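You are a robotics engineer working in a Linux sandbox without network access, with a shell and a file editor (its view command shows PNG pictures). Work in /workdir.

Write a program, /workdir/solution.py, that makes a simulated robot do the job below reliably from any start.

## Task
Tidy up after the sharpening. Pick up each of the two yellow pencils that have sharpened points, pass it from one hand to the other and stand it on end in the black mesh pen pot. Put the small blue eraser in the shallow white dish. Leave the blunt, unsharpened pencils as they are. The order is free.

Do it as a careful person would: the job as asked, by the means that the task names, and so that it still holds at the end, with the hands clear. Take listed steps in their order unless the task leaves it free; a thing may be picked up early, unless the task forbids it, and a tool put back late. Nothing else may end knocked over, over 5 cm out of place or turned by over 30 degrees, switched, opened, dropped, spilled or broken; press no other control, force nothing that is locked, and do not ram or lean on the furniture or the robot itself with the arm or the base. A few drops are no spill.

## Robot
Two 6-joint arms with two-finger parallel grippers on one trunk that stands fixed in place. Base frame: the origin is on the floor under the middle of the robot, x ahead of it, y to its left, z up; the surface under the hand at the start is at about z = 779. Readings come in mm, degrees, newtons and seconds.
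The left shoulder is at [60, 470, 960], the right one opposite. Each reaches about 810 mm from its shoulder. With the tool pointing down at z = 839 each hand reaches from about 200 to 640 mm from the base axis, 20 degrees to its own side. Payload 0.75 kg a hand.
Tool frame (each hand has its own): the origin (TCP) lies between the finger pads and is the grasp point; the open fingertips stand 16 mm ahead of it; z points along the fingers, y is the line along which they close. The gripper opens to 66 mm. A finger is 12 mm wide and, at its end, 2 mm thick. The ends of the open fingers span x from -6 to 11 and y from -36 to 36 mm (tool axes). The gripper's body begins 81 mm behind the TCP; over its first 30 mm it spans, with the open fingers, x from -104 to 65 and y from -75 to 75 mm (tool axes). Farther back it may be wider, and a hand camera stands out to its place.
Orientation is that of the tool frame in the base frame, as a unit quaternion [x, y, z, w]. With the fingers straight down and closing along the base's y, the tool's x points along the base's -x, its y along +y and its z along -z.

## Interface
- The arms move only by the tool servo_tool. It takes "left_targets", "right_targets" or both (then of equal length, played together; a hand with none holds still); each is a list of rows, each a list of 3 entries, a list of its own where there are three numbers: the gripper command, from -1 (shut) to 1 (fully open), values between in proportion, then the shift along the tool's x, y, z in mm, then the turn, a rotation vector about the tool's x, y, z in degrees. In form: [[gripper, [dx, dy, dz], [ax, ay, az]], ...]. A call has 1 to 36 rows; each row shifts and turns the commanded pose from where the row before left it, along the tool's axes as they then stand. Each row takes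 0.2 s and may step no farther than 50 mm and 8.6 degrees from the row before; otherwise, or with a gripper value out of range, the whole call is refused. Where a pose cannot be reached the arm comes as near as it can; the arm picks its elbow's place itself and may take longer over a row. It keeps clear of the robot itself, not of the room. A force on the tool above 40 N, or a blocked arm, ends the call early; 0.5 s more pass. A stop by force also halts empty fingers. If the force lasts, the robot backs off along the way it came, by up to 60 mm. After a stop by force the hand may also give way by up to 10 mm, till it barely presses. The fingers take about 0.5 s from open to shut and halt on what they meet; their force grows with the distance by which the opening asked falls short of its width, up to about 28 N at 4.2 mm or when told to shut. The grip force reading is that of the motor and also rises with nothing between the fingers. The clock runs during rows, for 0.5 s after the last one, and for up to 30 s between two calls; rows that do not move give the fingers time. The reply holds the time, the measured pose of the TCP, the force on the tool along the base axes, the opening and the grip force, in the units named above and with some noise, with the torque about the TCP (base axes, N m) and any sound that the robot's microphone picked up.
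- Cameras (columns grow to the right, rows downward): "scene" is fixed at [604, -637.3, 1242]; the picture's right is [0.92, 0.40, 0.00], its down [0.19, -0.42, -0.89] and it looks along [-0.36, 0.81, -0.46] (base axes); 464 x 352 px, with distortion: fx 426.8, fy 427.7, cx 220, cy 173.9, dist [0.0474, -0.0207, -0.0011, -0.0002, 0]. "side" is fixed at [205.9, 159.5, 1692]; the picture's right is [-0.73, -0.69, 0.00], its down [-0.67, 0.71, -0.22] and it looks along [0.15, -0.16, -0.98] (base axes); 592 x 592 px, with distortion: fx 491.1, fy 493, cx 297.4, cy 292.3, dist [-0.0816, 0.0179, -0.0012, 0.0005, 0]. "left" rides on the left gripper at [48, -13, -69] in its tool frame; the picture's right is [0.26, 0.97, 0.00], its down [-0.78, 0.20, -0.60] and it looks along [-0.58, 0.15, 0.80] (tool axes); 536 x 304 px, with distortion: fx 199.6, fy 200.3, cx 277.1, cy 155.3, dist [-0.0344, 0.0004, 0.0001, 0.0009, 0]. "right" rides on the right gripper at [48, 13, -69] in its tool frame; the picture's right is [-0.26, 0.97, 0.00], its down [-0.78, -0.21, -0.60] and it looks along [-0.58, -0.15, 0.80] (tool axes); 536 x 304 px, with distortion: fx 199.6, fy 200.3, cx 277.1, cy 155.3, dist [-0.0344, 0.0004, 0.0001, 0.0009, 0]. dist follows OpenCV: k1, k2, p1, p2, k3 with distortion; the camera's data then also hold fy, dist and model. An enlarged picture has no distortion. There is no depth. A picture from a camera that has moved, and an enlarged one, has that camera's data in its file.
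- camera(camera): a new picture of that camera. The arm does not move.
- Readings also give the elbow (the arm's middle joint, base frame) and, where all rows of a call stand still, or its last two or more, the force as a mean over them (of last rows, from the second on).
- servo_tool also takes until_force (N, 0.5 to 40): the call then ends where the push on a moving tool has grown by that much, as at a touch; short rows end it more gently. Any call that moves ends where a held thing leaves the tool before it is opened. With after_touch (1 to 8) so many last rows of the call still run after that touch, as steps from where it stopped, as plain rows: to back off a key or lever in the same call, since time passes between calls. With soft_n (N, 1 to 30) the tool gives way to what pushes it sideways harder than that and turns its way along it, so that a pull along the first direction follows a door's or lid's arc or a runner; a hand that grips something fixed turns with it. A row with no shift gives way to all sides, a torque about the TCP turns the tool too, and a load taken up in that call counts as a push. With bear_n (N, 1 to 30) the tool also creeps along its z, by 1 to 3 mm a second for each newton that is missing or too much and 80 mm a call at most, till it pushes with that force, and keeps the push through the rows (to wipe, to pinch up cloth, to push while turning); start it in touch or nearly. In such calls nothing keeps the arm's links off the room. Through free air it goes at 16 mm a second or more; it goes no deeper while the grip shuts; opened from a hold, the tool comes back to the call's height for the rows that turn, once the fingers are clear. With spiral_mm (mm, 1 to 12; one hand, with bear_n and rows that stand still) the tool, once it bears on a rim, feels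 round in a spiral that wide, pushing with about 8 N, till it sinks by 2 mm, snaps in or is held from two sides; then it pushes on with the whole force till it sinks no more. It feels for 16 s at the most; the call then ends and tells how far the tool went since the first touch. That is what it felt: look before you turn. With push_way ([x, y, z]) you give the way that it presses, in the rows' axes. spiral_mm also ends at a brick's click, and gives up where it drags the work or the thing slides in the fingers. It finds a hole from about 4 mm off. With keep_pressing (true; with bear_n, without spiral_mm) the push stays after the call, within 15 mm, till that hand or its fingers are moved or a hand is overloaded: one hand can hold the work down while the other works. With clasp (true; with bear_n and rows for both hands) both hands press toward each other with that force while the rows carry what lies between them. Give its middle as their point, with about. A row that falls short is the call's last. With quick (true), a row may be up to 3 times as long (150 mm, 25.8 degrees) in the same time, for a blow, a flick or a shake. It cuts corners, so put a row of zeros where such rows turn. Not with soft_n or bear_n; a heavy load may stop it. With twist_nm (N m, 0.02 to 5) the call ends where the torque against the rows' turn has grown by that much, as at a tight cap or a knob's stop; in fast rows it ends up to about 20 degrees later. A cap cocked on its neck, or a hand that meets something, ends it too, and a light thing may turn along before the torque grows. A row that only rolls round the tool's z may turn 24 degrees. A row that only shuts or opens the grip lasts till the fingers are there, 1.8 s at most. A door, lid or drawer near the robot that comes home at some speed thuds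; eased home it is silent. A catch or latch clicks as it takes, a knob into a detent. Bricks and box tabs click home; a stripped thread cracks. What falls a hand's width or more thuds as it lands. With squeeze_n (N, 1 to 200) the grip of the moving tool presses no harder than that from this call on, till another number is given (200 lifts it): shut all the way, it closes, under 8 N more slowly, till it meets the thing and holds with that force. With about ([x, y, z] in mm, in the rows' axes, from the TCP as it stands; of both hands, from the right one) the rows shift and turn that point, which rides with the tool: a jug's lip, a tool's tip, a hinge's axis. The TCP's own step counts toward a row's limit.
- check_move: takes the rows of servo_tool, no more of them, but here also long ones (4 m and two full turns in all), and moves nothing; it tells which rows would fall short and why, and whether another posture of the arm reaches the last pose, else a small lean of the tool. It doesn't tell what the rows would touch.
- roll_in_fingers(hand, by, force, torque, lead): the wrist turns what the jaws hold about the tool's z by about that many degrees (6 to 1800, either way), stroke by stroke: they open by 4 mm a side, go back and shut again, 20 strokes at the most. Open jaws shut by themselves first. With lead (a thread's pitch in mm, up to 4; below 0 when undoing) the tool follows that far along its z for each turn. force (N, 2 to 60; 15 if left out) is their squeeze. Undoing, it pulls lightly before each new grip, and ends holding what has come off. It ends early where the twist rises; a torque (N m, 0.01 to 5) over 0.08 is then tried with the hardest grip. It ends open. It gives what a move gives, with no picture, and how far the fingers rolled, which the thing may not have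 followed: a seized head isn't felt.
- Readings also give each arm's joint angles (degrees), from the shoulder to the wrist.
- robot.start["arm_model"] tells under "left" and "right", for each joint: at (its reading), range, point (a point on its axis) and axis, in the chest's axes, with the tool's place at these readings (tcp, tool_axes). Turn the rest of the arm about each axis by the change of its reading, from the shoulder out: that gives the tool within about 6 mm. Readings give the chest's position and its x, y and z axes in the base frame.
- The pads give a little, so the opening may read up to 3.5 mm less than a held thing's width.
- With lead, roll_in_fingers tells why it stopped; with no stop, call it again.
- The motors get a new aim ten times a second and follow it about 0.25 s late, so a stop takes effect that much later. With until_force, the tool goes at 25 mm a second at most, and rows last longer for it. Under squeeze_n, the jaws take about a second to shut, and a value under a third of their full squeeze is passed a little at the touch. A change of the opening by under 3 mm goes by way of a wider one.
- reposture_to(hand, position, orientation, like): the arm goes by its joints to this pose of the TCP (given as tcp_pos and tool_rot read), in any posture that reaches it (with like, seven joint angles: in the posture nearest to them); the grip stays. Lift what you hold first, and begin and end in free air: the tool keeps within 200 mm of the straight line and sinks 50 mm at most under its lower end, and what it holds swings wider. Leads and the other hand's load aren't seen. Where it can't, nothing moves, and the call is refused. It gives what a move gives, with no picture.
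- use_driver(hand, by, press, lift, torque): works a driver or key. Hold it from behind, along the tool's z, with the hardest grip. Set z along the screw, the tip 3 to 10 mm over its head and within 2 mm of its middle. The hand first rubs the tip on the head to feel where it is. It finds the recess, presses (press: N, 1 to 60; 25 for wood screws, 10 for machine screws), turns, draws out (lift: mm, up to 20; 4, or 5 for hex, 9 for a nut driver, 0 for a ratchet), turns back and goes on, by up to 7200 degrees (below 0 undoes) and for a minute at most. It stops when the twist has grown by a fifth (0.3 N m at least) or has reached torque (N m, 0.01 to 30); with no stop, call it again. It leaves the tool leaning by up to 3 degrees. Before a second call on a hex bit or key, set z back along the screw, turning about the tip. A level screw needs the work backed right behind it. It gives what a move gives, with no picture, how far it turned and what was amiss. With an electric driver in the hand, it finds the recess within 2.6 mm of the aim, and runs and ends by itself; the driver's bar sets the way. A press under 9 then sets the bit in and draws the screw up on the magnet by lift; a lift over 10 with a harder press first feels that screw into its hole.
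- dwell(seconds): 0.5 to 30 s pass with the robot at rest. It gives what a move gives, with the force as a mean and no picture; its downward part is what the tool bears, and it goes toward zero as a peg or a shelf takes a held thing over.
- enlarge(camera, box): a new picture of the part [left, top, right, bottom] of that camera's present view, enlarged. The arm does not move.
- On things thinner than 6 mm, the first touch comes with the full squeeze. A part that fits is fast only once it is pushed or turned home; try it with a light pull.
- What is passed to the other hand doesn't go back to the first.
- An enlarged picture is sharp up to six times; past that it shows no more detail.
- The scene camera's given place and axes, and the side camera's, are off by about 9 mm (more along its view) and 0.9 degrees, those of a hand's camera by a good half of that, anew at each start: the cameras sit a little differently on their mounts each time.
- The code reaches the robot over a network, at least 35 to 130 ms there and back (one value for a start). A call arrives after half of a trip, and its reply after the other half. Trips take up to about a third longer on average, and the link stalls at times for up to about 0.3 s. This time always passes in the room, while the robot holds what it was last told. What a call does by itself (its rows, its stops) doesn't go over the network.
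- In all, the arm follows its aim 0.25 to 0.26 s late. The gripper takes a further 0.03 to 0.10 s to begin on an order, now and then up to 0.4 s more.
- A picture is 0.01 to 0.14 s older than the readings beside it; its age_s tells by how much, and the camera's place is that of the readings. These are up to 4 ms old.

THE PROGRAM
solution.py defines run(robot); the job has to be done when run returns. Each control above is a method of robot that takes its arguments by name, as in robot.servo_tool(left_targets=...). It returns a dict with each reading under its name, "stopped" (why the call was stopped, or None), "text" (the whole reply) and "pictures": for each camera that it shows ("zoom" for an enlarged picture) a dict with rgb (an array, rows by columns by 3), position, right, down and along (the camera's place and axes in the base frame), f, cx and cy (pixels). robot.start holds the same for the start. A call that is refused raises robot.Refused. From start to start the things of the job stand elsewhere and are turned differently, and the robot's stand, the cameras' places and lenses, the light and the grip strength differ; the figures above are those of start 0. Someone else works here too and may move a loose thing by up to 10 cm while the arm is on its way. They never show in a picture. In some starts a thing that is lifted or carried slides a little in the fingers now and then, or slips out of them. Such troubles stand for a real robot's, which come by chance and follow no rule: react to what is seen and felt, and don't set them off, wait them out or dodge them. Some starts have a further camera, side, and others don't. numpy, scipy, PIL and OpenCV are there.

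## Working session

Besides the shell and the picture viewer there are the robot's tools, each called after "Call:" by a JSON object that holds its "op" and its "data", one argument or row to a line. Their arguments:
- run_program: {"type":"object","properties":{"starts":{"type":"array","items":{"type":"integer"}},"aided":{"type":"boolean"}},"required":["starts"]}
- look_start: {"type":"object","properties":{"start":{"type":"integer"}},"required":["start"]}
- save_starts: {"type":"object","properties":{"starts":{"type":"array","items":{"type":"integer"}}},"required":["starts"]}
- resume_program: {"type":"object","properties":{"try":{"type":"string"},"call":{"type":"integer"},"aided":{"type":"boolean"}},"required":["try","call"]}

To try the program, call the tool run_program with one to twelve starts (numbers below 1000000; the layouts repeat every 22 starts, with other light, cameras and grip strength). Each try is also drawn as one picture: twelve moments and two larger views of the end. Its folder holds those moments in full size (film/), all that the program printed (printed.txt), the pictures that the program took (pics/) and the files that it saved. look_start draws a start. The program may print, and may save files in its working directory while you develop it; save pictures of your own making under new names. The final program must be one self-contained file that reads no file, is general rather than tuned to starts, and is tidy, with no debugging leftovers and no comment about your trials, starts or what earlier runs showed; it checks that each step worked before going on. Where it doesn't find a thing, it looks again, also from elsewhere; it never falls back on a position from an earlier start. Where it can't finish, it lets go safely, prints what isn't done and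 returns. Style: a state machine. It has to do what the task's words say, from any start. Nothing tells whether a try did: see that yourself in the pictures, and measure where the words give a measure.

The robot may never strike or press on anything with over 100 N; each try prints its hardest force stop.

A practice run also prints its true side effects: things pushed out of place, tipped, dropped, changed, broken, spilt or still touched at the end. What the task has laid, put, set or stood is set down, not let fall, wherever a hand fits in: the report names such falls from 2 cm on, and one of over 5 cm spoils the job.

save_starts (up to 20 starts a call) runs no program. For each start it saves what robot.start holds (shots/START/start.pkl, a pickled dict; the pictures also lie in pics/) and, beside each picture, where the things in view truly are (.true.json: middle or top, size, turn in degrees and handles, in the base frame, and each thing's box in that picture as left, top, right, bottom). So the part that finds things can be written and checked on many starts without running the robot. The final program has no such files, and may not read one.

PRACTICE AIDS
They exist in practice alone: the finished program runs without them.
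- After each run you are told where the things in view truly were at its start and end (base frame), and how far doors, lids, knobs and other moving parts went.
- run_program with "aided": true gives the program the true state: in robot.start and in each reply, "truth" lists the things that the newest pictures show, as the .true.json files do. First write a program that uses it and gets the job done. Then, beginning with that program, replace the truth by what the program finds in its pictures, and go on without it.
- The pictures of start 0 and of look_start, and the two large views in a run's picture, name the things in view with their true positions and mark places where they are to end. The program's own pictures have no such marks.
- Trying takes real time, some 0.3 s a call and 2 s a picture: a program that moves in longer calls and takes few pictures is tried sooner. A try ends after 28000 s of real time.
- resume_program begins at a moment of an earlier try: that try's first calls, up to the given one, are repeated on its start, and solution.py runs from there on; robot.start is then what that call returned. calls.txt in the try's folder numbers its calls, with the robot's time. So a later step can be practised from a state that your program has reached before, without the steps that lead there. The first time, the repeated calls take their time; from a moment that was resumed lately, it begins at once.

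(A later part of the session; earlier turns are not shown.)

```bash
cd /workdir && cat vision.py
```

```text
import copy
import cv2
import numpy as np
from scipy import ndimage
from collections import namedtuple
from base import *

# Sizes of the things, in mm.
PENCIL_LENGTH, PENCIL_BREADTH, PAINT_LENGTH = 190.0, 7.8, 149.0
ERASER_SIZE = np.array([30.0, 17.0, 9.0])
DISH_SIZE, DISH_RIM, DISH_FLOOR = np.array([100.0, 75.0]), 20.0, 4.0
POT_RADIUS, POT_DEPTH, POT_FLOOR = 40.0, 94.0, 4.0


class View:
    """A picture with the camera's place, axes and lens."""

    def __init__(self, picture):
        self.rgb = np.asarray(picture["rgb"], np.float32)
        self.rot = Rotation.from_matrix(np.array([picture[k] for k in ("right", "down", "along")], float).T).as_matrix()
        self.pos = np.array(picture["position"], float)
        self.focal = np.array([picture["f"], picture.get("fy", picture["f"])], float)
        self.centre = np.array([picture["cx"], picture["cy"]], float)
        self.dist = np.array(picture.get("dist", np.zeros(5)), float)
        self.size = np.array(self.rgb.shape[1::-1])

    def project(self, points):
        local = (np.asarray(points, float) - self.pos) @ self.rot
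        flat = np.clip(local[..., :2] / np.maximum(local[..., 2:], 1e-3), -2.0, 2.0)
        x, y = flat[..., 0], flat[..., 1]
        k1, k2, p1, p2, _ = self.dist
        r2 = np.minimum(x * x + y * y, 3.0)
        gain = 1 + k1 * r2 + k2 * r2 * r2
        bent = [x * gain + 2 * p1 * x * y + p2 * (r2 + 2 * x * x), y * gain + p1 * (r2 + 2 * y * y) + 2 * p2 * x * y]
        return np.stack(bent, -1) * self.focal + self.centre

    def sees(self, points, border=0):
        pixel = self.project(points)
        return np.all((pixel >= border) & (pixel <= self.size - 1 - border), -1)

    def colours(self, points):
        return lookup(self.rgb, self.project(points))

    def on_level(self, point, z):
        """Where the line of sight through a point meets the level z."""
        way = point - self.pos
        return self.pos + way * (z - self.pos[2]) / way[2]


class Plan:
    """A view redrawn from above, on the level of a middle point. What the view does not show is NaN."""

    def __init__(self, view, middle, half, step):
        self.view, self.step, self.z = view, step, middle[2]
        x, y = (np.arange(-h, h + step / 2, step) for h in np.broadcast_to(half, 2))
        self.grid = np.stack(np.meshgrid(x, y, [0.0]), -1)[:, :, 0] + middle
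        self.rgb = view.colours(self.grid)

    def at(self, image, xy):
        return lookup(image, (xy - self.grid[0, 0, :2]) / self.step)

    def peaks(self, scores, apart, least):
        """Rows and columns of the local maxima of a map, best first."""
        tops = np.argwhere((scores == ndimage.maximum_filter(scores, int(apart / self.step) * 2 + 1)) & (scores > least))
        return [tuple(top) for top in sorted(tops, key=lambda top: -scores[tuple(top)])]


def lookup(image, pixels):
    """The image's values at any array of pixel positions; NaN outside."""
    flat = pixels.reshape(-1, 2).astype(np.float32)
    padded = np.resize(flat, (len(flat) // 1024 + 1, 1024, 2))
    values = cv2.remap(np.float32(image), padded, None, cv2.INTER_LINEAR, borderValue=(np.nan,) * 3)
    return values.reshape((-1,) + image.shape[2:])[:len(flat)].reshape(pixels.shape[:-1] + image.shape[2:])


def best_of(score, middle, span, steps, rounds=4):
    """The parameters with the highest score, by ever finer grids round the best so far."""
    middle, span, steps = np.array(middle, float), np.array(span, float), np.broadcast_to(steps, len(span))
    for _ in range(rounds):
        axes = [np.linspace(-s, s, n) if s else [0.0] for s, n in zip(span, steps)]
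        trials = middle + np.stack(np.meshgrid(*axes), -1).reshape(-1, len(span))
        scores = np.concatenate([score(part) for part in np.array_split(trials, len(trials) // 4000 + 1)])
        middle, span, steps = trials[scores.argmax()], span * 2 / (steps - 1), np.full(len(span), 5)
    return middle, float(scores.max())


def lightness(rgb):
    return np.log(rgb.mean(-1) + 20.0).astype(np.float32)


def yellowness(rgb):
    red, green, blue = np.moveaxis(rgb, -1, 0)
    return (np.minimum(red, 1.3 * green) - blue) / np.maximum(np.maximum(red, green), 45.0)


def blueness(rgb):
    red, green, blue = np.moveaxis(rgb, -1, 0)
    return np.minimum(blue - red, 2.5 * (green - red)) / np.maximum(np.maximum(blue, green), 40.0) * (blue > 0.9 * green)


def redness(rgb):
    return np.log((rgb[..., 0] + 15.0) / (rgb[..., 1] + 15.0))


def creaminess(rgb):
    return np.log(rgb + 15.0) @ np.float32([-1, 2, -1])


Sighting = namedtuple("Sighting", "score pos yaw")


def rounded_outline(size, radius, count=36):
    """Points round a rectangle with rounded corners, and their outward normals, as complex numbers."""
    ways = np.exp(2j * np.pi * (np.arange(count * 20) + 0.5) / (count * 20))
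    core = np.asarray(size) / 2 - radius
    points = np.sign(ways.real) * core[0] + 1j * np.sign(ways.imag) * core[1] + radius * ways
    run = np.r_[0, np.cumsum(np.abs(np.diff(np.r_[points, points[0]])))]
    stations = np.arange(count) * run[-1] / count
    return np.interp(stations, run[:-1], points), np.exp(1j * np.angle(np.interp(stations, run[:-1], ways)))


POT_OUTLINE = rounded_outline([2 * POT_RADIUS - 2] * 2, POT_RADIUS - 1)
DISH_OUTLINE = rounded_outline(DISH_SIZE, 11.0, 28)


def outline_score(plan, outline, rate):
    """A scoring function for rows of (x, y, scale, yaw); rate judges the samples at offsets across the outline."""
    points, normals = outline

    def score(rows):
        spin = np.exp(1j * np.radians(rows[:, 3:4]))
        line = rows[:, 0:1] + 1j * rows[:, 1:2] + rows[:, 2:3] * spin * points

        def across(image, offset):
            spots = line + offset * spin * normals
            return plan.at(image, np.stack([spots.real, spots.imag], -1))
        return np.nan_to_num(rate(across)).mean(-1)
    return score


def scan_outline(plan, score, yaws, least):
    """Places all over a plan where an outline scores well."""
    places = plan.grid[::3, ::3, :2]
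    maps = np.array([score(np.c_[places.reshape(-1, 2), np.tile([1.0, yaw], (places.size // 2, 1))]) for yaw in yaws])
    maps = maps.reshape((-1,) + places.shape[:2])
    return [Sighting(maps.max(0)[top], plan.grid[::3, ::3][top], yaws[maps.argmax(0)[top]])
            for top in plan.peaks(maps.max(0), 14, least)[:4]]


def fit_outline(plan, score, guess, slack, swing):
    """Refine a place; the outline's apparent size tells its distance."""
    (x, y, scale, yaw), value = best_of(score, [*guess.pos[:2], 1, guess.yaw], [slack, slack, 0.14, swing], [9, 9, 11, 5])
    return Sighting(value, plan.view.pos + (np.array([x, y, plan.z]) - plan.view.pos) / scale, yaw)


def find_pots(view, middle, half):
    """The pot's floor is a dark disc with a dark wire ring above it. The places are those of the floor's middle."""
    plan = Plan(view, middle, np.add(half, 55), 2.0)
    light = lightness(plan.rgb)
    score = outline_score(plan, POT_OUTLINE, lambda at: np.clip(2 * (at(light, 8) - np.fmax(at(light, -8), at(light, -22))), -1, 1))
    return [seen._replace(score=seen.score * min(1.0, 0.3 + 2.5 * fit_rim(view, seen.pos).score))
            for seen in scan_outline(plan, score, [0.0], 0.3)]


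def fit_rim(view, floor):
    above = floor + POT_DEPTH * UP
    plan = Plan(view, above, 100, 1.0)
    light = lightness(plan.rgb)
    score = outline_score(plan, POT_OUTLINE, lambda at: np.clip(np.minimum(at(light, 5), at(light, -5)) - at(light, 0), -0.2, 0.6))
    (x, y, _, _), _ = best_of(score, [*above[:2], 1, 0], [30, 30, 0.12, 0], [25, 25, 7, 3], 1)
    return fit_outline(plan, score, Sighting(0, [x, y], 0), 4, 0)


def fit_floor(view, floor):
    plan = Plan(view, floor, 70, 1.0)
    light = lightness(plan.rgb)
    score = outline_score(plan, POT_OUTLINE, lambda at: np.clip(at(light, 3) - at(light, -3), -0.8, 0.8))
    return fit_outline(plan, score, Sighting(0, floor, 0), 10, 0)


def coloured_blocks(plan):
    """How strongly each place belongs to a small block that is redder or greener than what is round it."""
    red = np.nan_to_num(redness(plan.rgb)) * (np.nan_to_num(plan.rgb).max(-1) > 60)
    ground = ndimage.median_filter(red[::3, ::3], int(25 / plan.step) * 2 + 1)
    odd = np.abs(red - cv2.resize(ground, red.shape[::-1]))
    return ndimage.grey_opening(odd, int(round(9 / plan.step)))


def find_dishes(view, middle, half):
    """The dish is pale, its wall a little darker than the table, and it holds coloured blocks. The places are on the rim's level."""
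    plan = Plan(view, middle, np.add(half, 70), 2.0)
    light, blocks = lightness(plan.rgb), cv2.blur(np.clip(coloured_blocks(plan) * 8 - 1, 0, 1), (7, 7))
    dim = np.clip(np.nanpercentile(light, 90) - 1.0 - light, 0, 1)
    score = outline_score(plan, DISH_OUTLINE, lambda at: np.clip(3 * (at(light, 9) - at(light, -4)), -0.6, 0.6)
                          + 2 * at(blocks, -24) - at(blocks, 9) - 1.5 * at(dim, -12) - 1.5 * at(dim, -28))
    return scan_outline(plan, score, np.arange(0.0, 180.0, 15.0), 0.3)


def fit_dish(view, guess, slack, swing):
    """The rim is lighter than the wall inside it and whiter than the table outside."""
    plan = Plan(view, guess.pos, 95, 0.75)
    light, cream = lightness(plan.rgb), cv2.GaussianBlur(creaminess(plan.rgb), (3, 3), 0)
    score = outline_score(plan, DISH_OUTLINE, lambda at: 1.5 * np.clip(at(light, -0.5) - at(light, -4), -0.25, 0.25)
                          + 9 * np.clip(at(cream, 2.5) - at(cream, -1.2), -0.07, 0.07))
    (x, y, _, yaw), _ = best_of(score, [*guess.pos[:2], 1, guess.yaw], [slack, slack, 0.1, swing], [15, 15, 7, 9], 1)
    return fit_outline(plan, score, Sighting(0, [x, y], yaw), 4, 5)


def free_places(view, dish):
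    """For the eraser along and across the dish: its room, its place in the dish's axes and its turn."""
    plan = Plan(view, dish.pos - (DISH_RIM - DISH_FLOOR - ERASER_SIZE[2] + 2) * UP, 75, 1.0)
    local = (plan.grid - dish.pos) @ turn([0, 0, dish.yaw])
    inside = np.all(np.abs(local[..., :2]) < DISH_SIZE / 2 - 5, -1)
    red = redness(plan.rgb)
    free = inside & (np.abs(red - np.nanmedian(red[inside])) < 0.17)
    free = ndimage.binary_opening(free, iterations=2)
    room = ndimage.distance_transform_edt(free) - ndimage.distance_transform_edt(~free)
    places = []
    for swing in (0.0, 90.0):
        score = outline_score(plan, rounded_outline(ERASER_SIZE[:2] + [0, 6], 4.0), lambda at: -np.exp(-at(room, 0) / 3) - np.exp(-at(room, -8) / 3))
        (x, y, _, _), value = best_of(score, [*dish.pos[:2], 1, dish.yaw + swing], [36, 36, 0, 0], 25, 2)
        places.append((-3 * np.log(-value), (np.array([x, y, dish.pos[2]]) - dish.pos) @ turn([0, 0, dish.yaw]), swing))
    return places


def find_erasers(view, middle, half):
    """Blue patches of about the eraser's size."""
    step = float(np.clip(np.linalg.norm(middle - view.pos) / 300, 0.5, 1.5))
    plan = Plan(view, middle, np.add(half, 25), step)
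    blue = cv2.GaussianBlur(np.nan_to_num(blueness(plan.rgb)), (0, 0), 1.0 / step)
    found = []
    for top in plan.peaks(cv2.GaussianBlur(blue, (0, 0), 5 / step), 25, 0.06)[:8]:
        patches, _ = ndimage.label(blue > 0.4 * blue[top])
        inside = patches == patches[top]
        area = inside.sum() * step ** 2 / ERASER_SIZE[:2].prod()
        if patches[top] and 0.3 < area < 3.0:
            (x, y), sides, yaw = cv2.minAreaRect(plan.grid[inside][:, :2].astype(np.float32))
            if max(sides) < 2.2 * ERASER_SIZE[0]:
                found.append(Sighting(float(blue[top]) / 0.4, np.array([x, y, plan.z]), yaw + 90 * (sides[1] > sides[0])))
    return found


def find_pencils(view, middle, half):
    """Thin yellow lines of a pencil's length."""
    plan = Plan(view, middle, np.add(half, 100), 2.0)
    yellow = np.nan_to_num(yellowness(plan.rgb))
    ridge = np.clip(yellow - ndimage.grey_opening(yellow, 9) - 0.05, 0, 0.25) / 0.25 * (yellow > 0.45)
    x, y = np.meshgrid(*[np.arange(-40, 41) * plan.step] * 2)
    yaws, maps = np.arange(0.0, 180.0, 3.0), []
    for yaw in yaws:
        along, across = (np.abs(x * way[0] + y * way[1]) for way in (level(yaw), level(yaw + 90)))
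        line, flanks = (along < PAINT_LENGTH / 2) & (across < 3.5), (along < PAINT_LENGTH / 2) & (np.abs(across - 16) < 6)
        maps.append(cv2.filter2D(ridge, -1, np.float32(line / line.sum() - flanks / flanks.sum())))
    scores, found = np.max(maps, 0), []
    for top in plan.peaks(scores, 12, 0.25):
        seen = Sighting(float(scores[top]), plan.grid[top], yaws[np.argmax([one[top] for one in maps])])
        if all(line_distance(seen.pos, other.pos, level(other.yaw), 120) > 15 for other in found):
            found.append(seen)
    return found


def line_distance(points, middle, way, half):
    return np.linalg.norm(points - middle - np.clip((points - middle) @ way, -half, half)[..., None] * way, axis=-1)


Trace = namedtuple("Trace", "strength ends beyond")


def trace_pencil(view, middle, way, slack, swing):
    """Find the paint of a pencil near a line, on the plane through that line which faces the camera."""
    across = unit(np.cross(way, middle - view.pos))
    s, t = np.arange(-170.0, 170.0), np.arange(-slack - 60, slack + 60.0, 0.75)
    rgb = view.colours(middle + s[:, None, None] * way + t[:, None] * across)
    yellow, red = (ndimage.uniform_filter(np.nan_to_num(f(rgb)), (3, 5)) for f in (yellowness, redness))
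    ridge, red = (f - np.maximum(np.roll(f, 11, 1), np.roll(f, -11, 1)) for f in (yellow, red))
    weight = np.clip((PAINT_LENGTH / 2 + 50 - np.abs(s)) / 50, 0, 1)

    def along(image, rows):
        columns = (rows[:, :1] + rows[:, 1:] * s - t[0]) / 0.75
        return np.nan_to_num(lookup(image, np.stack([columns, np.broadcast_to(s - s[0], columns.shape)], -1)))

    line, _ = best_of(lambda rows: along(np.clip(ridge, 0, None) * yellow, rows) @ weight, [0, 0],
                      [slack, np.tan(np.radians(swing))], [int(slack) + 3, int(1.5 * swing) + 3])
    yellow, ridge, red = (along(f, line[None])[0] for f in (yellow, ridge, red))
    paint = np.percentile(yellow[ridge > 0.5 * ridge.max()], 60) if ridge.max() > 0.1 else 2.0
    runs, count = ndimage.label(ndimage.binary_closing((yellow > paint - 0.19) & (ridge > 0.05), np.ones(9)))
    if count == 0 or paint < 0.5:
        return None
    first, last = np.flatnonzero(runs == 1 + np.argmax(np.bincount(runs, weight)[1:]))[[0, -1]]
    ends = np.array([middle + s[k] * way + (line[0] + line[1] * s[k]) * across for k in (first, last)])
    beyond = [np.sort(np.r_[part, np.zeros(6)])[-6] for part in (red[max(first - 24, 0):max(first - 5, 0)], red[last + 6:last + 25])]
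    return Trace(float(np.median(ridge[first:last + 1])), ends, beyond)


def range_pencil(view, top, way):
    """Where the top of a pencil's paint truly is, from the width that the paint shows just under it."""
    across = unit(np.cross(way, top - view.pos))
    t = np.arange(-14.0, 14.0, 0.05)
    profile = np.nanmedian(view.colours(top - np.arange(4.0, 24.0)[:, None, None] * way + t[:, None] * across), 0)
    slope = np.linalg.norm(ndimage.gaussian_filter1d(np.nan_to_num(np.sqrt(profile)), 3, 0, order=1), axis=1)
    steps = t[(slope == ndimage.maximum_filter1d(slope, 15)) & (slope > 0.22 * slope.max())]
    painted = t[np.nan_to_num(yellowness(profile)) > 0.55]
    edges = steps[(steps > painted.min() - 2.5) & (steps < painted.max() + 2.5)] if len(painted) else []
    if len(edges) < 2 or not 3.5 < edges[-1] - edges[0] < 18:
        return None
    return view.pos + (top + (edges[0] + edges[-1]) / 2 * across - view.pos) * PENCIL_BREADTH / (edges[-1] - edges[0])


def cross_sights(sights):
    """Where the ends of a line truly are. Each of the two sights is an eye and two points in line with the ends."""
    planes = [(eye, np.cross(a - eye, b - eye)) for eye, a, b in sights]
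    return np.array([[eye + (end - eye) * ((other - eye) @ normal) / ((end - eye) @ normal) for end in ends]
                     for (eye, *ends), (other, normal) in zip(sights, planes[::-1])])


def anchored(view, floor, rim):
    """The same view, in a frame in which the pot stands upright with the middle of its floor at the origin."""
    normal, ahead = np.cross(floor - view.pos, rim - view.pos), level(heading(rim - view.pos))
    roll = turn(ahead * np.degrees(np.arctan(normal[2] / (normal @ np.cross(ahead, UP)))))
    view = copy.copy(view)
    view.pos, view.rot = POT_DEPTH * UP + roll @ (view.pos - rim), roll @ view.rot
    return view


def find_standing_pencils(views):
    """Yellow lines that rise from the pot's floor over its rim, in anchored views: the foot and direction of each."""
    ridges, found = [], []
    for view in views:
        yellow = cv2.GaussianBlur(np.nan_to_num(yellowness(view.rgb)), (0, 0), 0.8)
        ridges.append(np.clip(yellow - ndimage.grey_opening(yellow, 13), 0, 0.4) / 0.4)

    def lines(rows, lengths):
        feet = np.c_[rows[:, :2], np.zeros(len(rows))]
        ways = np.c_[rows[:, 2:], np.full(len(rows), POT_DEPTH)] - feet
        return feet[:, None] + lengths[:, None] * (ways / np.linalg.norm(ways, axis=1, keepdims=True))[:, None]

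    def score(rows):
        points = lines(rows, np.linspace(30, 165, 20))
        inside = np.maximum(np.hypot(*rows[:, :2].T), np.hypot(*rows[:, 2:].T)) < POT_RADIUS + 5
        return inside * np.mean([np.nan_to_num(lookup(ridge, view.project(points))).mean(-1) for view, ridge in zip(views, ridges)], 0)

    for _ in range(3):
        row, value = best_of(score, np.zeros(4), np.full(4, POT_RADIUS + 2), 17, 3)
        foot, top = lines(row[None], np.array([0.0, PENCIL_LENGTH]))[0]
        note('standing', value, foot, top) #dev
        if value < 0.3:
            break
        found.append((foot, unit(top - foot)))
        for view, ridge in zip(views, ridges):
            cv2.line(ridge, *np.round(view.project([foot, top])).astype(int).tolist(), 0.0, 6)
    return found


def finger_corners(gap, back):
    """The outline of both fingers' ends in the tool's axes, from back mm behind the tips."""
    share = back / 18
    corners = np.array([[6.0 + 3.5 * share, 9.5 * share, -back], [6.0, 0, 0], [-3.9, 0, 0], [-3.9 - 6.6 * share, 1.8 * share, -back]])
    corners += [0, gap / 2, TIP]
    return np.array([corners * [1, -1, 1], corners])


def hide(view, bodies):
    """Blank out what convex bodies cover, each given by its corners."""
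    mask = np.zeros(view.rgb.shape[:2], np.uint8)
    for corners in bodies:
        cv2.fillConvexPoly(mask, cv2.convexHull(np.int32(np.round(view.project(corners)))), 1)
    view.rgb[ndimage.binary_dilation(mask, iterations=3)] = np.nan


def fit_fingertips(view, brightest):
    """How far a hand camera sits from its stated place, in its own axes, from the open fingers' outline."""
    edges = np.array([[np.linspace(a, b, 10)[1:-1] for a, b in zip(side[:-1], side[1:])] for side in finger_corners(FULL_GAP, 18.0)])
    pixels = view.project(edges)
    normals = (pixels[:, :, -1] - pixels[:, :, 0])[..., ::-1] * [1, -1]
    normals *= np.sign(np.sum(normals[:, 1] * (pixels[::-1, 1, 0] - pixels[:, 1, 0]), -1))[:, None, None]
    out = 1.5 * (normals / np.linalg.norm(normals, axis=-1, keepdims=True))[:, :, None]
    grey = cv2.GaussianBlur(np.minimum(brightest, 150), (0, 0), 0.8)

    def contrast(shifts):
        pixels = view.project(edges - (shifts @ view.rot.T)[:, None, None, None])
        return np.nan_to_num(lookup(grey, pixels + out) - lookup(grey, pixels - out)).mean(-1)
    shift, _ = best_of(lambda shifts: contrast(shifts).mean((1, 2)), [0, 0, 0], [13, 13, 24], [21, 21, 21])
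    return shift, contrast(shift[None]).min()
```

```bash
cd /workdir && sed -n 1,380p task.py
```

```text
from enum import Enum, auto
from base import *
from vision import *

# Levels and the part of the bench that is searched, in the base frame.
TABLE, BOARD = 760.0, 785.0
AREA_MIDDLE, AREA_HALF = np.array([450.0, -30.0]), np.array([230.0, 340.0])
SWEEP = np.array([(470, -130), (480, -290), (330, -200), (610, -170), (340, 130), (480, 130), (610, 80), (450, 0), (300, -10), (470, 250)])
HAND_RANGE = 720.0

# Places in the tool's axes.
CAMERA, PAD, TAKING_PLACE = np.array([48.0, 0.0, -69.0]), np.array([1.0, 0.0, 12.0]), np.array([0.0, 0.0, 6.0])

PENCILS_WANTED = 2
LOW_GRIP, HIGH_GRIP = -45.0, 62.0    # from the pencil's middle up to the giving and to the taking hand
TAKING_TILT, LEAN = 74.0, 13.0       # the pencil is set down leaning away from the hand, so that it settles that way
PENCIL_GAPS, ERASER_GAPS = (1.2, 10.0), (4.5, 33.0)

Held = namedtuple("Held", "name gaps middle way")


def box_points(*spans):
    axes = [np.linspace(low, high, int((high - low) / 25) + 2) for low, high in spans]
    return np.stack(np.meshgrid(*axes), -1).reshape(-1, 3)


BODY = np.vstack([box_points((-35, 35), (-75, 75), (-180, -81)), box_points((-104, 65), (-30, 30), (-130, -81)),
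                  box_points((35, 65), (-30, 30), (-81, -60)), box_points((-8, 8), (-45, 45), (-80, -15)),
                  box_points((-5, 5), (-22, 22), (-15, TIP))])


class NotFound(Trouble):
    """A whole search has come to nothing."""


class Hand(Arm):
    """An arm with its camera and what it holds."""

    def __init__(self, robot, side):
        super().__init__(robot, side)
        self.mount = View(robot.start["pictures"][side])
        self.mount.pos, self.mount.rot = self.rot.T @ (self.mount.pos - self.pos), self.rot.T @ self.mount.rot
        self.brightest = self.mount.rgb.mean(-1) * self.is_open()
        self.shift, self.calibrated = np.zeros(3), False
        self.home = np.array([270.0, np.sign(self.chain.shoulder[1]) * 240, 1050.0])
        self.held = None

    def is_open(self):
        return self.gap > FULL_GAP - 1.5

    def bearing(self, place):
        return heading(place - self.chain.shoulder)

    def range_to(self, place):
        return np.linalg.norm((place - self.chain.shoulder)[:2])

    def look(self):
        """A picture, with the camera's place corrected by where it sees its own fingertips."""
        view = View(self.robot.camera(camera=self.side)["pictures"][self.side])
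        if self.is_open() and not self.calibrated:
            self.brightest = np.maximum(self.brightest, view.rgb.mean(-1))
            shift, contrast = fit_fingertips(self.mount, self.brightest)
            if contrast > 45:
                self.shift, self.calibrated = shift, True
            note('calib', self.side, shift, contrast) #dev
        self.rot = view.rot @ self.mount.rot.T
        self.pos = view.pos - self.rot @ self.mount.pos
        view.pos += view.rot @ self.shift
        bodies = list(finger_corners(self.gap, 50.0))
        if self.held and self.held.name == "eraser":
            bodies.append(self.held.middle + box_points((-18, 18), (-self.gap / 2 - 1, self.gap / 2 + 1), (-5, 5)))
        hide(view, [self.pos + body @ self.rot.T for body in bodies])
        keep(view) #dev
        return view

    def enlarge(self, view, points):
        """An enlarged picture of the part of the last view that holds the points."""
        pixels = view.project(points)
        middle = np.clip((pixels.min(0) + pixels.max(0)) / 2, 30, view.size - 30)
        half = np.maximum((pixels.max(0) - pixels.min(0)) / 2, 28)
        box = np.r_[np.maximum(middle - half, 0), np.minimum(middle + half, view.size)]
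        closer = View(self.robot.enlarge(camera=self.side, box=box.astype(int).tolist())["pictures"]["zoom"])
        closer.pos += closer.rot @ self.shift
        keep(closer) #dev
        return closer

    def check_hold(self):
        if self.held and self.gap < self.held.gaps[0]:
            name, self.held = self.held.name, None
            raise Trouble(f"the {name} is not in the {self.side} hand")

    def grasp(self, name, gaps, middle, way):
        self.open_to(0.0)
        note('grasp', self.side, self.gap, self.rot.T @ (middle - self.pos), self.rot.T @ way) #dev
        if not gaps[0] < self.gap < gaps[1]:
            self.open_to(self.gap + 25)
            raise Trouble(f"the {self.side} hand did not get the {name}")
        flat = np.array([1.0, 0.0, 1.0])
        self.held = Held(name, gaps, self.rot.T @ (middle - self.pos) * flat, unit(self.rot.T @ way * flat))

    def release(self, gap):
        self.check_hold()
        self.held = None
        self.open_to(gap)

    def shift_by(self, step, **options):
        self.move(self.chain.pose(self.aim)[0] + step, **options)

    def outline(self):
        """Points all over the hand and a pencil in it, in the tool's axes."""
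        if self.held and self.held.name == "pencil":
            return np.vstack([BODY, self.held.middle + np.linspace(-0.5, 0.5, 20)[:, None] * PENCIL_LENGTH * self.held.way])
        return BODY


class State(Enum):
    SURVEY = auto()
    CHOOSE = auto()
    PICK_PENCIL = auto()
    PASS_PENCIL = auto()
    STAND_PENCIL = auto()
    CHECK_POT = auto()
    PICK_ERASER = auto()
    PLACE_ERASER = auto()
    CHECK_DISH = auto()
    LAY_DOWN = auto()
    RECOVER = auto()
    FINISH = auto()
    END = auto()


class Job:
    """The right hand picks things up and the left hand puts them away. Each state is a method that names the next."""

    def __init__(self, robot):
        self.robot = robot
        self.left, self.right = self.hands = Hand(robot, "left"), Hand(robot, "right")
        self.pot = self.dish = self.eraser = None
        self.pot_lost = self.pot_changed = self.eraser_done = False
        self.dish_places = []
        self.passed = 0          # pencils that are known to have been passed
        self.untouched = None    # the pencil that lay beside the one that was picked up
        self.lost_at = None      # where a pencil was last held
        self.standing = []       # foot and direction of the pencils in the pot, from the middle of its floor
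        self.bare = []           # places where a pencil has been taken away
        self.task, self.tries = "pencil", {"pencil": 10, "eraser": 8, "recovery": 24}

    def run(self):
        state = State.SURVEY
        while state is not State.END:
            note('==', state.name) #dev
            try:
                state = getattr(self, state.name.lower())()
            except (Trouble, self.robot.Refused) as trouble:
                print(f"{state.name}: {trouble}")
                self.tries[self.task] -= 2 * isinstance(trouble, NotFound)
                self.tries["recovery"] -= 1
                state = State.RECOVER if self.tries["recovery"] > 0 else State.END
        if len(self.standing) < PENCILS_WANTED:
            print(f"Not done: {PENCILS_WANTED - len(self.standing)} of the sharpened pencils not seen standing in the pot.")
        if not self.eraser_done:
            print("Not done: the blue eraser is not seen in the dish.")

    # Moving without touching anything

    def room(self, hand, pos, rot):
        """How far a pose keeps the hand from the pot and the pencils in it."""
        if self.pot is None:
            return np.inf
        points = pos - self.pot + hand.outline() @ rot.T
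        rooms = [np.maximum(np.hypot(points[:, 0], points[:, 1]) - POT_RADIUS, points[:, 2] - POT_DEPTH).min()]
        half = PENCIL_LENGTH / 2
        return min(rooms + [line_distance(points, foot + half * way, way, half).min() - 12 for foot, way in self.standing])

    def travel(self, hand, pos, rot, **options):
        """Go to a pose, by way of a greater height where the pot is in the way."""
        here, now = hand.chain.pose(hand.aim)
        routes = []
        for lift in (0, 40, 80, 120, 160):
            top = min(here[2], pos[2]) + lift
            stops = [(np.r_[p[:2], max(p[2], top)], r) for p, r in ((here, now), (pos, rot))]
            ends = [hand.chain.solve(*stop, 3.0) for stop in stops]
            if ends[0] is not None and ends[1] is not None:
                room = min(self.room(hand, *hand.chain.pose(q)) for q in np.linspace(*ends, 14))
                routes.append((min(room, 22.0) - lift / 50, stops))
        for stop in max(routes, key=lambda route: route[0])[1] if routes else []:
            if min(np.linalg.norm(stop[0] - here), np.linalg.norm(stop[0] - pos)) > 1:
                hand.move(*stop)
        hand.move(pos, rot, **options)
        hand.check_hold()

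    def rise(self, hand, height):
        """Straight up, drawing the hand in as far as its reach demands."""
        pos, rot = hand.chain.pose(hand.aim)
        for back in range(0, 200, 15):
            goal = np.r_[pos[:2], height] - back * level(hand.bearing(pos))
            if pos[2] < height and hand.reaches(goal, rot):
                hand.move(goal, rot, straight=True)
                break
        hand.check_hold()

    def withdraw(self, hand):
        """Out of the other hand's way and the cameras' view."""
        with_pencil = hand.held is not None and hand.held.name == "pencil"
        home = hand.home + 90 * with_pencil * UP
        if np.linalg.norm(hand.pos - home) > 25:
            self.rise(hand, TABLE + 290 if with_pencil else BOARD + 110)
            self.travel(hand, home, hand.facing(home, 55 if with_pencil else 25))

    def look_at(self, hand, target, yaws, distance, angle, tilts=(4, 14, 24, 34, 44)):
        """A picture with the target at a distance, and at an angle from the fingers' direction. None if no pose serves."""
        sight = CAMERA + turn([0, -angle, 0]) @ [0, 0, distance]
        for yaw in yaws:
            for tilt in tilts:
                rot = attitude(yaw, tilt)
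                pos = target - rot @ sight
                if hand.reaches(pos, rot) and self.room(hand, pos, rot) > 15:
                    self.travel(hand, pos, rot)
                    return hand.look()
        return None

    # Finding things

    def fixed_views(self):
        names = [name for name in self.robot.start["pictures"] if name not in ("left", "right")]
        return [View(self.robot.camera(camera=name)["pictures"][name]) for name in names]

    def hand_for(self, hands, place):
        """The first of the hands that has a place within its range; any other of them makes way."""
        chosen = next((hand for hand in hands if hand.range_to(place) < HAND_RANGE), min(hands, key=lambda hand: hand.range_to(place)))
        for hand in hands:
            if hand is not chosen and np.linalg.norm((hand.pos - place)[:2]) < 330:
                self.withdraw(hand)
        return chosen

    def leads(self, hands, finder, z, known):
        """Likely places: the last known one, then what the fixed cameras show, then what a sweep of the hands shows."""
        if known is not None:
            yield known
        for again in (False, True):
            for hand in hands if again else []:
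                self.withdraw(hand)
            found = [seen for view in self.fixed_views() for seen in finder(view, np.r_[AREA_MIDDLE, z], AREA_HALF)]
            note('leads', [(round(float(f.score), 2), f.pos[:2].round().tolist()) for f in sorted(found, key=lambda seen: -seen.score)[:4]]) #dev
            yield from sorted(found, key=lambda seen: -seen.score)[:3]
        start = hands[0].home if known is None else known.pos
        for spot in sorted((np.r_[xy, z] for xy in SWEEP), key=lambda spot: np.linalg.norm((spot - start)[:2])):
            hand = self.hand_for(hands, spot)
            view = self.look_at(hand, spot, [hand.bearing(spot)], 340, 15)
            if view:
                yield from sorted(finder(view, spot, (150, 150)), key=lambda seen: -seen.score)[:2]

    def locate(self, name, hands, finder, z, inspect, known=None):
        """Follow the leads until a close look bears one out. Gives the hand that looked and what it saw."""
        tried = []
        for lead in self.leads(hands, finder, z, known):
            if any(np.linalg.norm(lead.pos[:2] - other) < 25 for other in tried):
                continue
            tried.append(lead.pos[:2])
            for _ in range(3):
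                hand = self.hand_for(hands, lead.pos)
                aim, (lead, sure) = lead.pos, inspect(hand, lead)
                note('inspect', name, hand.side, aim, lead, sure) #dev
                if lead is None:
                    break
                if np.linalg.norm((lead.pos - aim)[:2]) < 28:
                    if not sure:
                        break
                    if hand.calibrated:
                        return hand, lead
                    self.calibrate(hand)
        raise NotFound(f"no {name} was found")

    def calibrate(self, hand):
        """Look about until both open fingertips have been seen against something light."""
        for spot in sorted((np.r_[xy, BOARD] for xy in SWEEP), key=hand.range_to)[:6]:
            if not hand.calibrated:
                self.look_at(hand, spot, [hand.bearing(spot)], 290, 26)
        hand.calibrated = True

    def locate_pot(self, hand):
        known = None if self.pot is None else Sighting(1.0, self.pot, 0.0)
        self.pot = self.locate("pot", [hand], find_pots, TABLE + POT_FLOOR, self.inspect_pot, known)[1].pos
        self.pot_lost = False
        self.withdraw(hand)

    def locate_dish(self):
        self.dish = self.locate("dish", [self.left], find_dishes, TABLE + DISH_RIM, self.inspect_dish, self.dish)[1]

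    def inspect_pot(self, hand, lead):
        view = self.look_at(hand, lead.pos, [hand.bearing(lead.pos)], 370, 13, (20, 30, 40, 50))
        found = find_pots(view, lead.pos, (120, 120)) if view else []
        seen = max(found, key=lambda seen: seen.score, default=None)
        return seen, seen and seen.score > 0.45 and fit_rim(view, seen.pos).score > 0.25

    def inspect_dish(self, hand, lead):
        place = np.r_[lead.pos[:2], TABLE + DISH_RIM]
        view = self.look_at(hand, place, [hand.bearing(place)], 280, 13)
        fits = [fit_dish(view, seen, 15, 20) for seen in (find_dishes(view, place, (110, 110))[:2] if view else [])]
        seen = max(fits, key=lambda seen: seen.score, default=None)
        if seen is None or seen.score < 0.3:
            return None, False
        self.dish_places = free_places(view, seen)
        return seen, seen.score > 0.45

    def inspect_eraser(self, hand, lead):
        view = self.look_at(hand, lead.pos, [hand.bearing(lead.pos)], 230, 14)
        seen = max(find_erasers(view, lead.pos, (130, 130)) if view else [], key=lambda seen: seen.score, default=None)
        return seen, seen and seen.score > 0.4

    def lying_pencils(self, view, middle, half):
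        """Pencils within a hand's range that are not in the pot; the clear ones near the pot score best."""
        return [seen._replace(score=min(seen.score, 0.6) - np.linalg.norm(seen.pos - self.pot) / 2000)
                for seen in find_pencils(view, middle, half)
                if min(hand.range_to(seen.pos) for hand in self.hands) < HAND_RANGE
                and line_distance(np.r_[self.pot[:2], seen.pos[2]], seen.pos, level(seen.yaw), 120) > 25]

    def inspect_pencil(self, hand, lead):
        """A pencil counts as sharpened when its paint ends in a cone of bare wood."""
        facing = hand.bearing(lead.pos)
        view = self.look_at(hand, lead.pos, [facing + wrap(lead.yaw - facing, 180), facing], 250, 27)
        found = self.lying_pencils(view, lead.pos, (110, 110)) if view else []
        sharpened = []
        for seen in sorted(found, key=lambda seen: np.linalg.norm(seen.pos - lead.pos))[:4]:
            trace = trace_pencil(view, seen.pos, level(seen.yaw), 12, 6)
            if trace:
                a, b = (view.on_level(end, lead.pos[2]) for end in trace.ends)
                note('pencil', seen.score, (a + b) / 2, np.linalg.norm(b - a), np.array(trace.beyond)) #dev
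                if max(trace.beyond) > 0.125 and abs(np.linalg.norm(b - a) / PAINT_LENGTH - 1) < 0.25:
                    sharpened.append(Sighting(trace.strength, (a + b) / 2, heading(b - a)))
        if self.lost_at is None and len(sharpened) > 1:
            self.untouched = sharpened[1]
        return (sharpened[0], True) if sharpened else (None, False)

    # Picking up and setting down

    def grip_pose(self, hand, choices, tilts):
        """Of the grips (cost, place, yaw), the cheapest that the hand reaches with room to spare: place, yaw, tilt."""
        options = []
        for cost, place, yaw in choices:
            for rank, tilt in enumerate(tilts):
                rot = attitude(yaw, tilt)
                pos = place - rot @ PAD
                if hand.reaches(pos + 55 * UP, rot, 14.0) and hand.reaches(pos - 25 * UP, rot, 14.0):
                    twist, stretch = abs(wrap(yaw - hand.bearing(place))), sum(not hand.reaches(pos, rot, m) for m in (20, 26, 32, 38))
                    options.append((cost + 2 * rank + twist / 30 + 1.5 * stretch + max(0.0, 25 - self.room(hand, pos, rot)), place, yaw, tilt))
        note('grip pose', min(options, key=lambda option: option[0], default=None)) #dev
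        return min(options, key=lambda option: option[0])[1:] if options else None

    def hover(self, hand, place, yaw, tilt, height):
        rot = attitude(yaw, tilt)
        self.travel(hand, place - rot @ PAD + height * UP, rot, within=2.5)

    def straddle(self, hand, grip, gap, slack, refind):
        """Bring the open fingers down on either side of a lying thing, looking on the way. Gives its place and yaw."""
        if grip is None:
            raise Trouble(f"the {hand.side} hand cannot get there")
        place, yaw, tilt = grip
        hand.grip = 2 * gap / FULL_GAP - 1
        for height in (55, 26):
            self.hover(hand, place, yaw, tilt, height)
            place, yaw = refind(hand.look(), place, yaw)
        self.hover(hand, place, yaw, tilt, 18)
        for _ in range(3):
            if not hand.touch_down(60):
                raise Trouble("the fingers met no surface")
            view = hand.look()
            pad = hand.pos + hand.rot @ PAD
            place, yaw = refind(view, np.r_[place[:2], pad[2]], yaw)
            along, across, _ = (place - pad) @ attitude(yaw)
            note('straddle', pad, np.array([along, across, wrap(yaw - heading(-hand.rot[:, 0]))])) #dev
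            if abs(across) < 4 and abs(along) < slack:
                return place, yaw
            hand.shift_by(20 * UP)
            self.hover(hand, place, yaw, tilt, 13)
        raise Trouble("the fingers did not come down round the thing")

    def take_pencil(self, hand, grip, offset):
        """Lift a lying pencil, gripping it so far ahead of its middle."""
        expected = np.array([-0.5, 0.5]) * PAINT_LENGTH - offset
```

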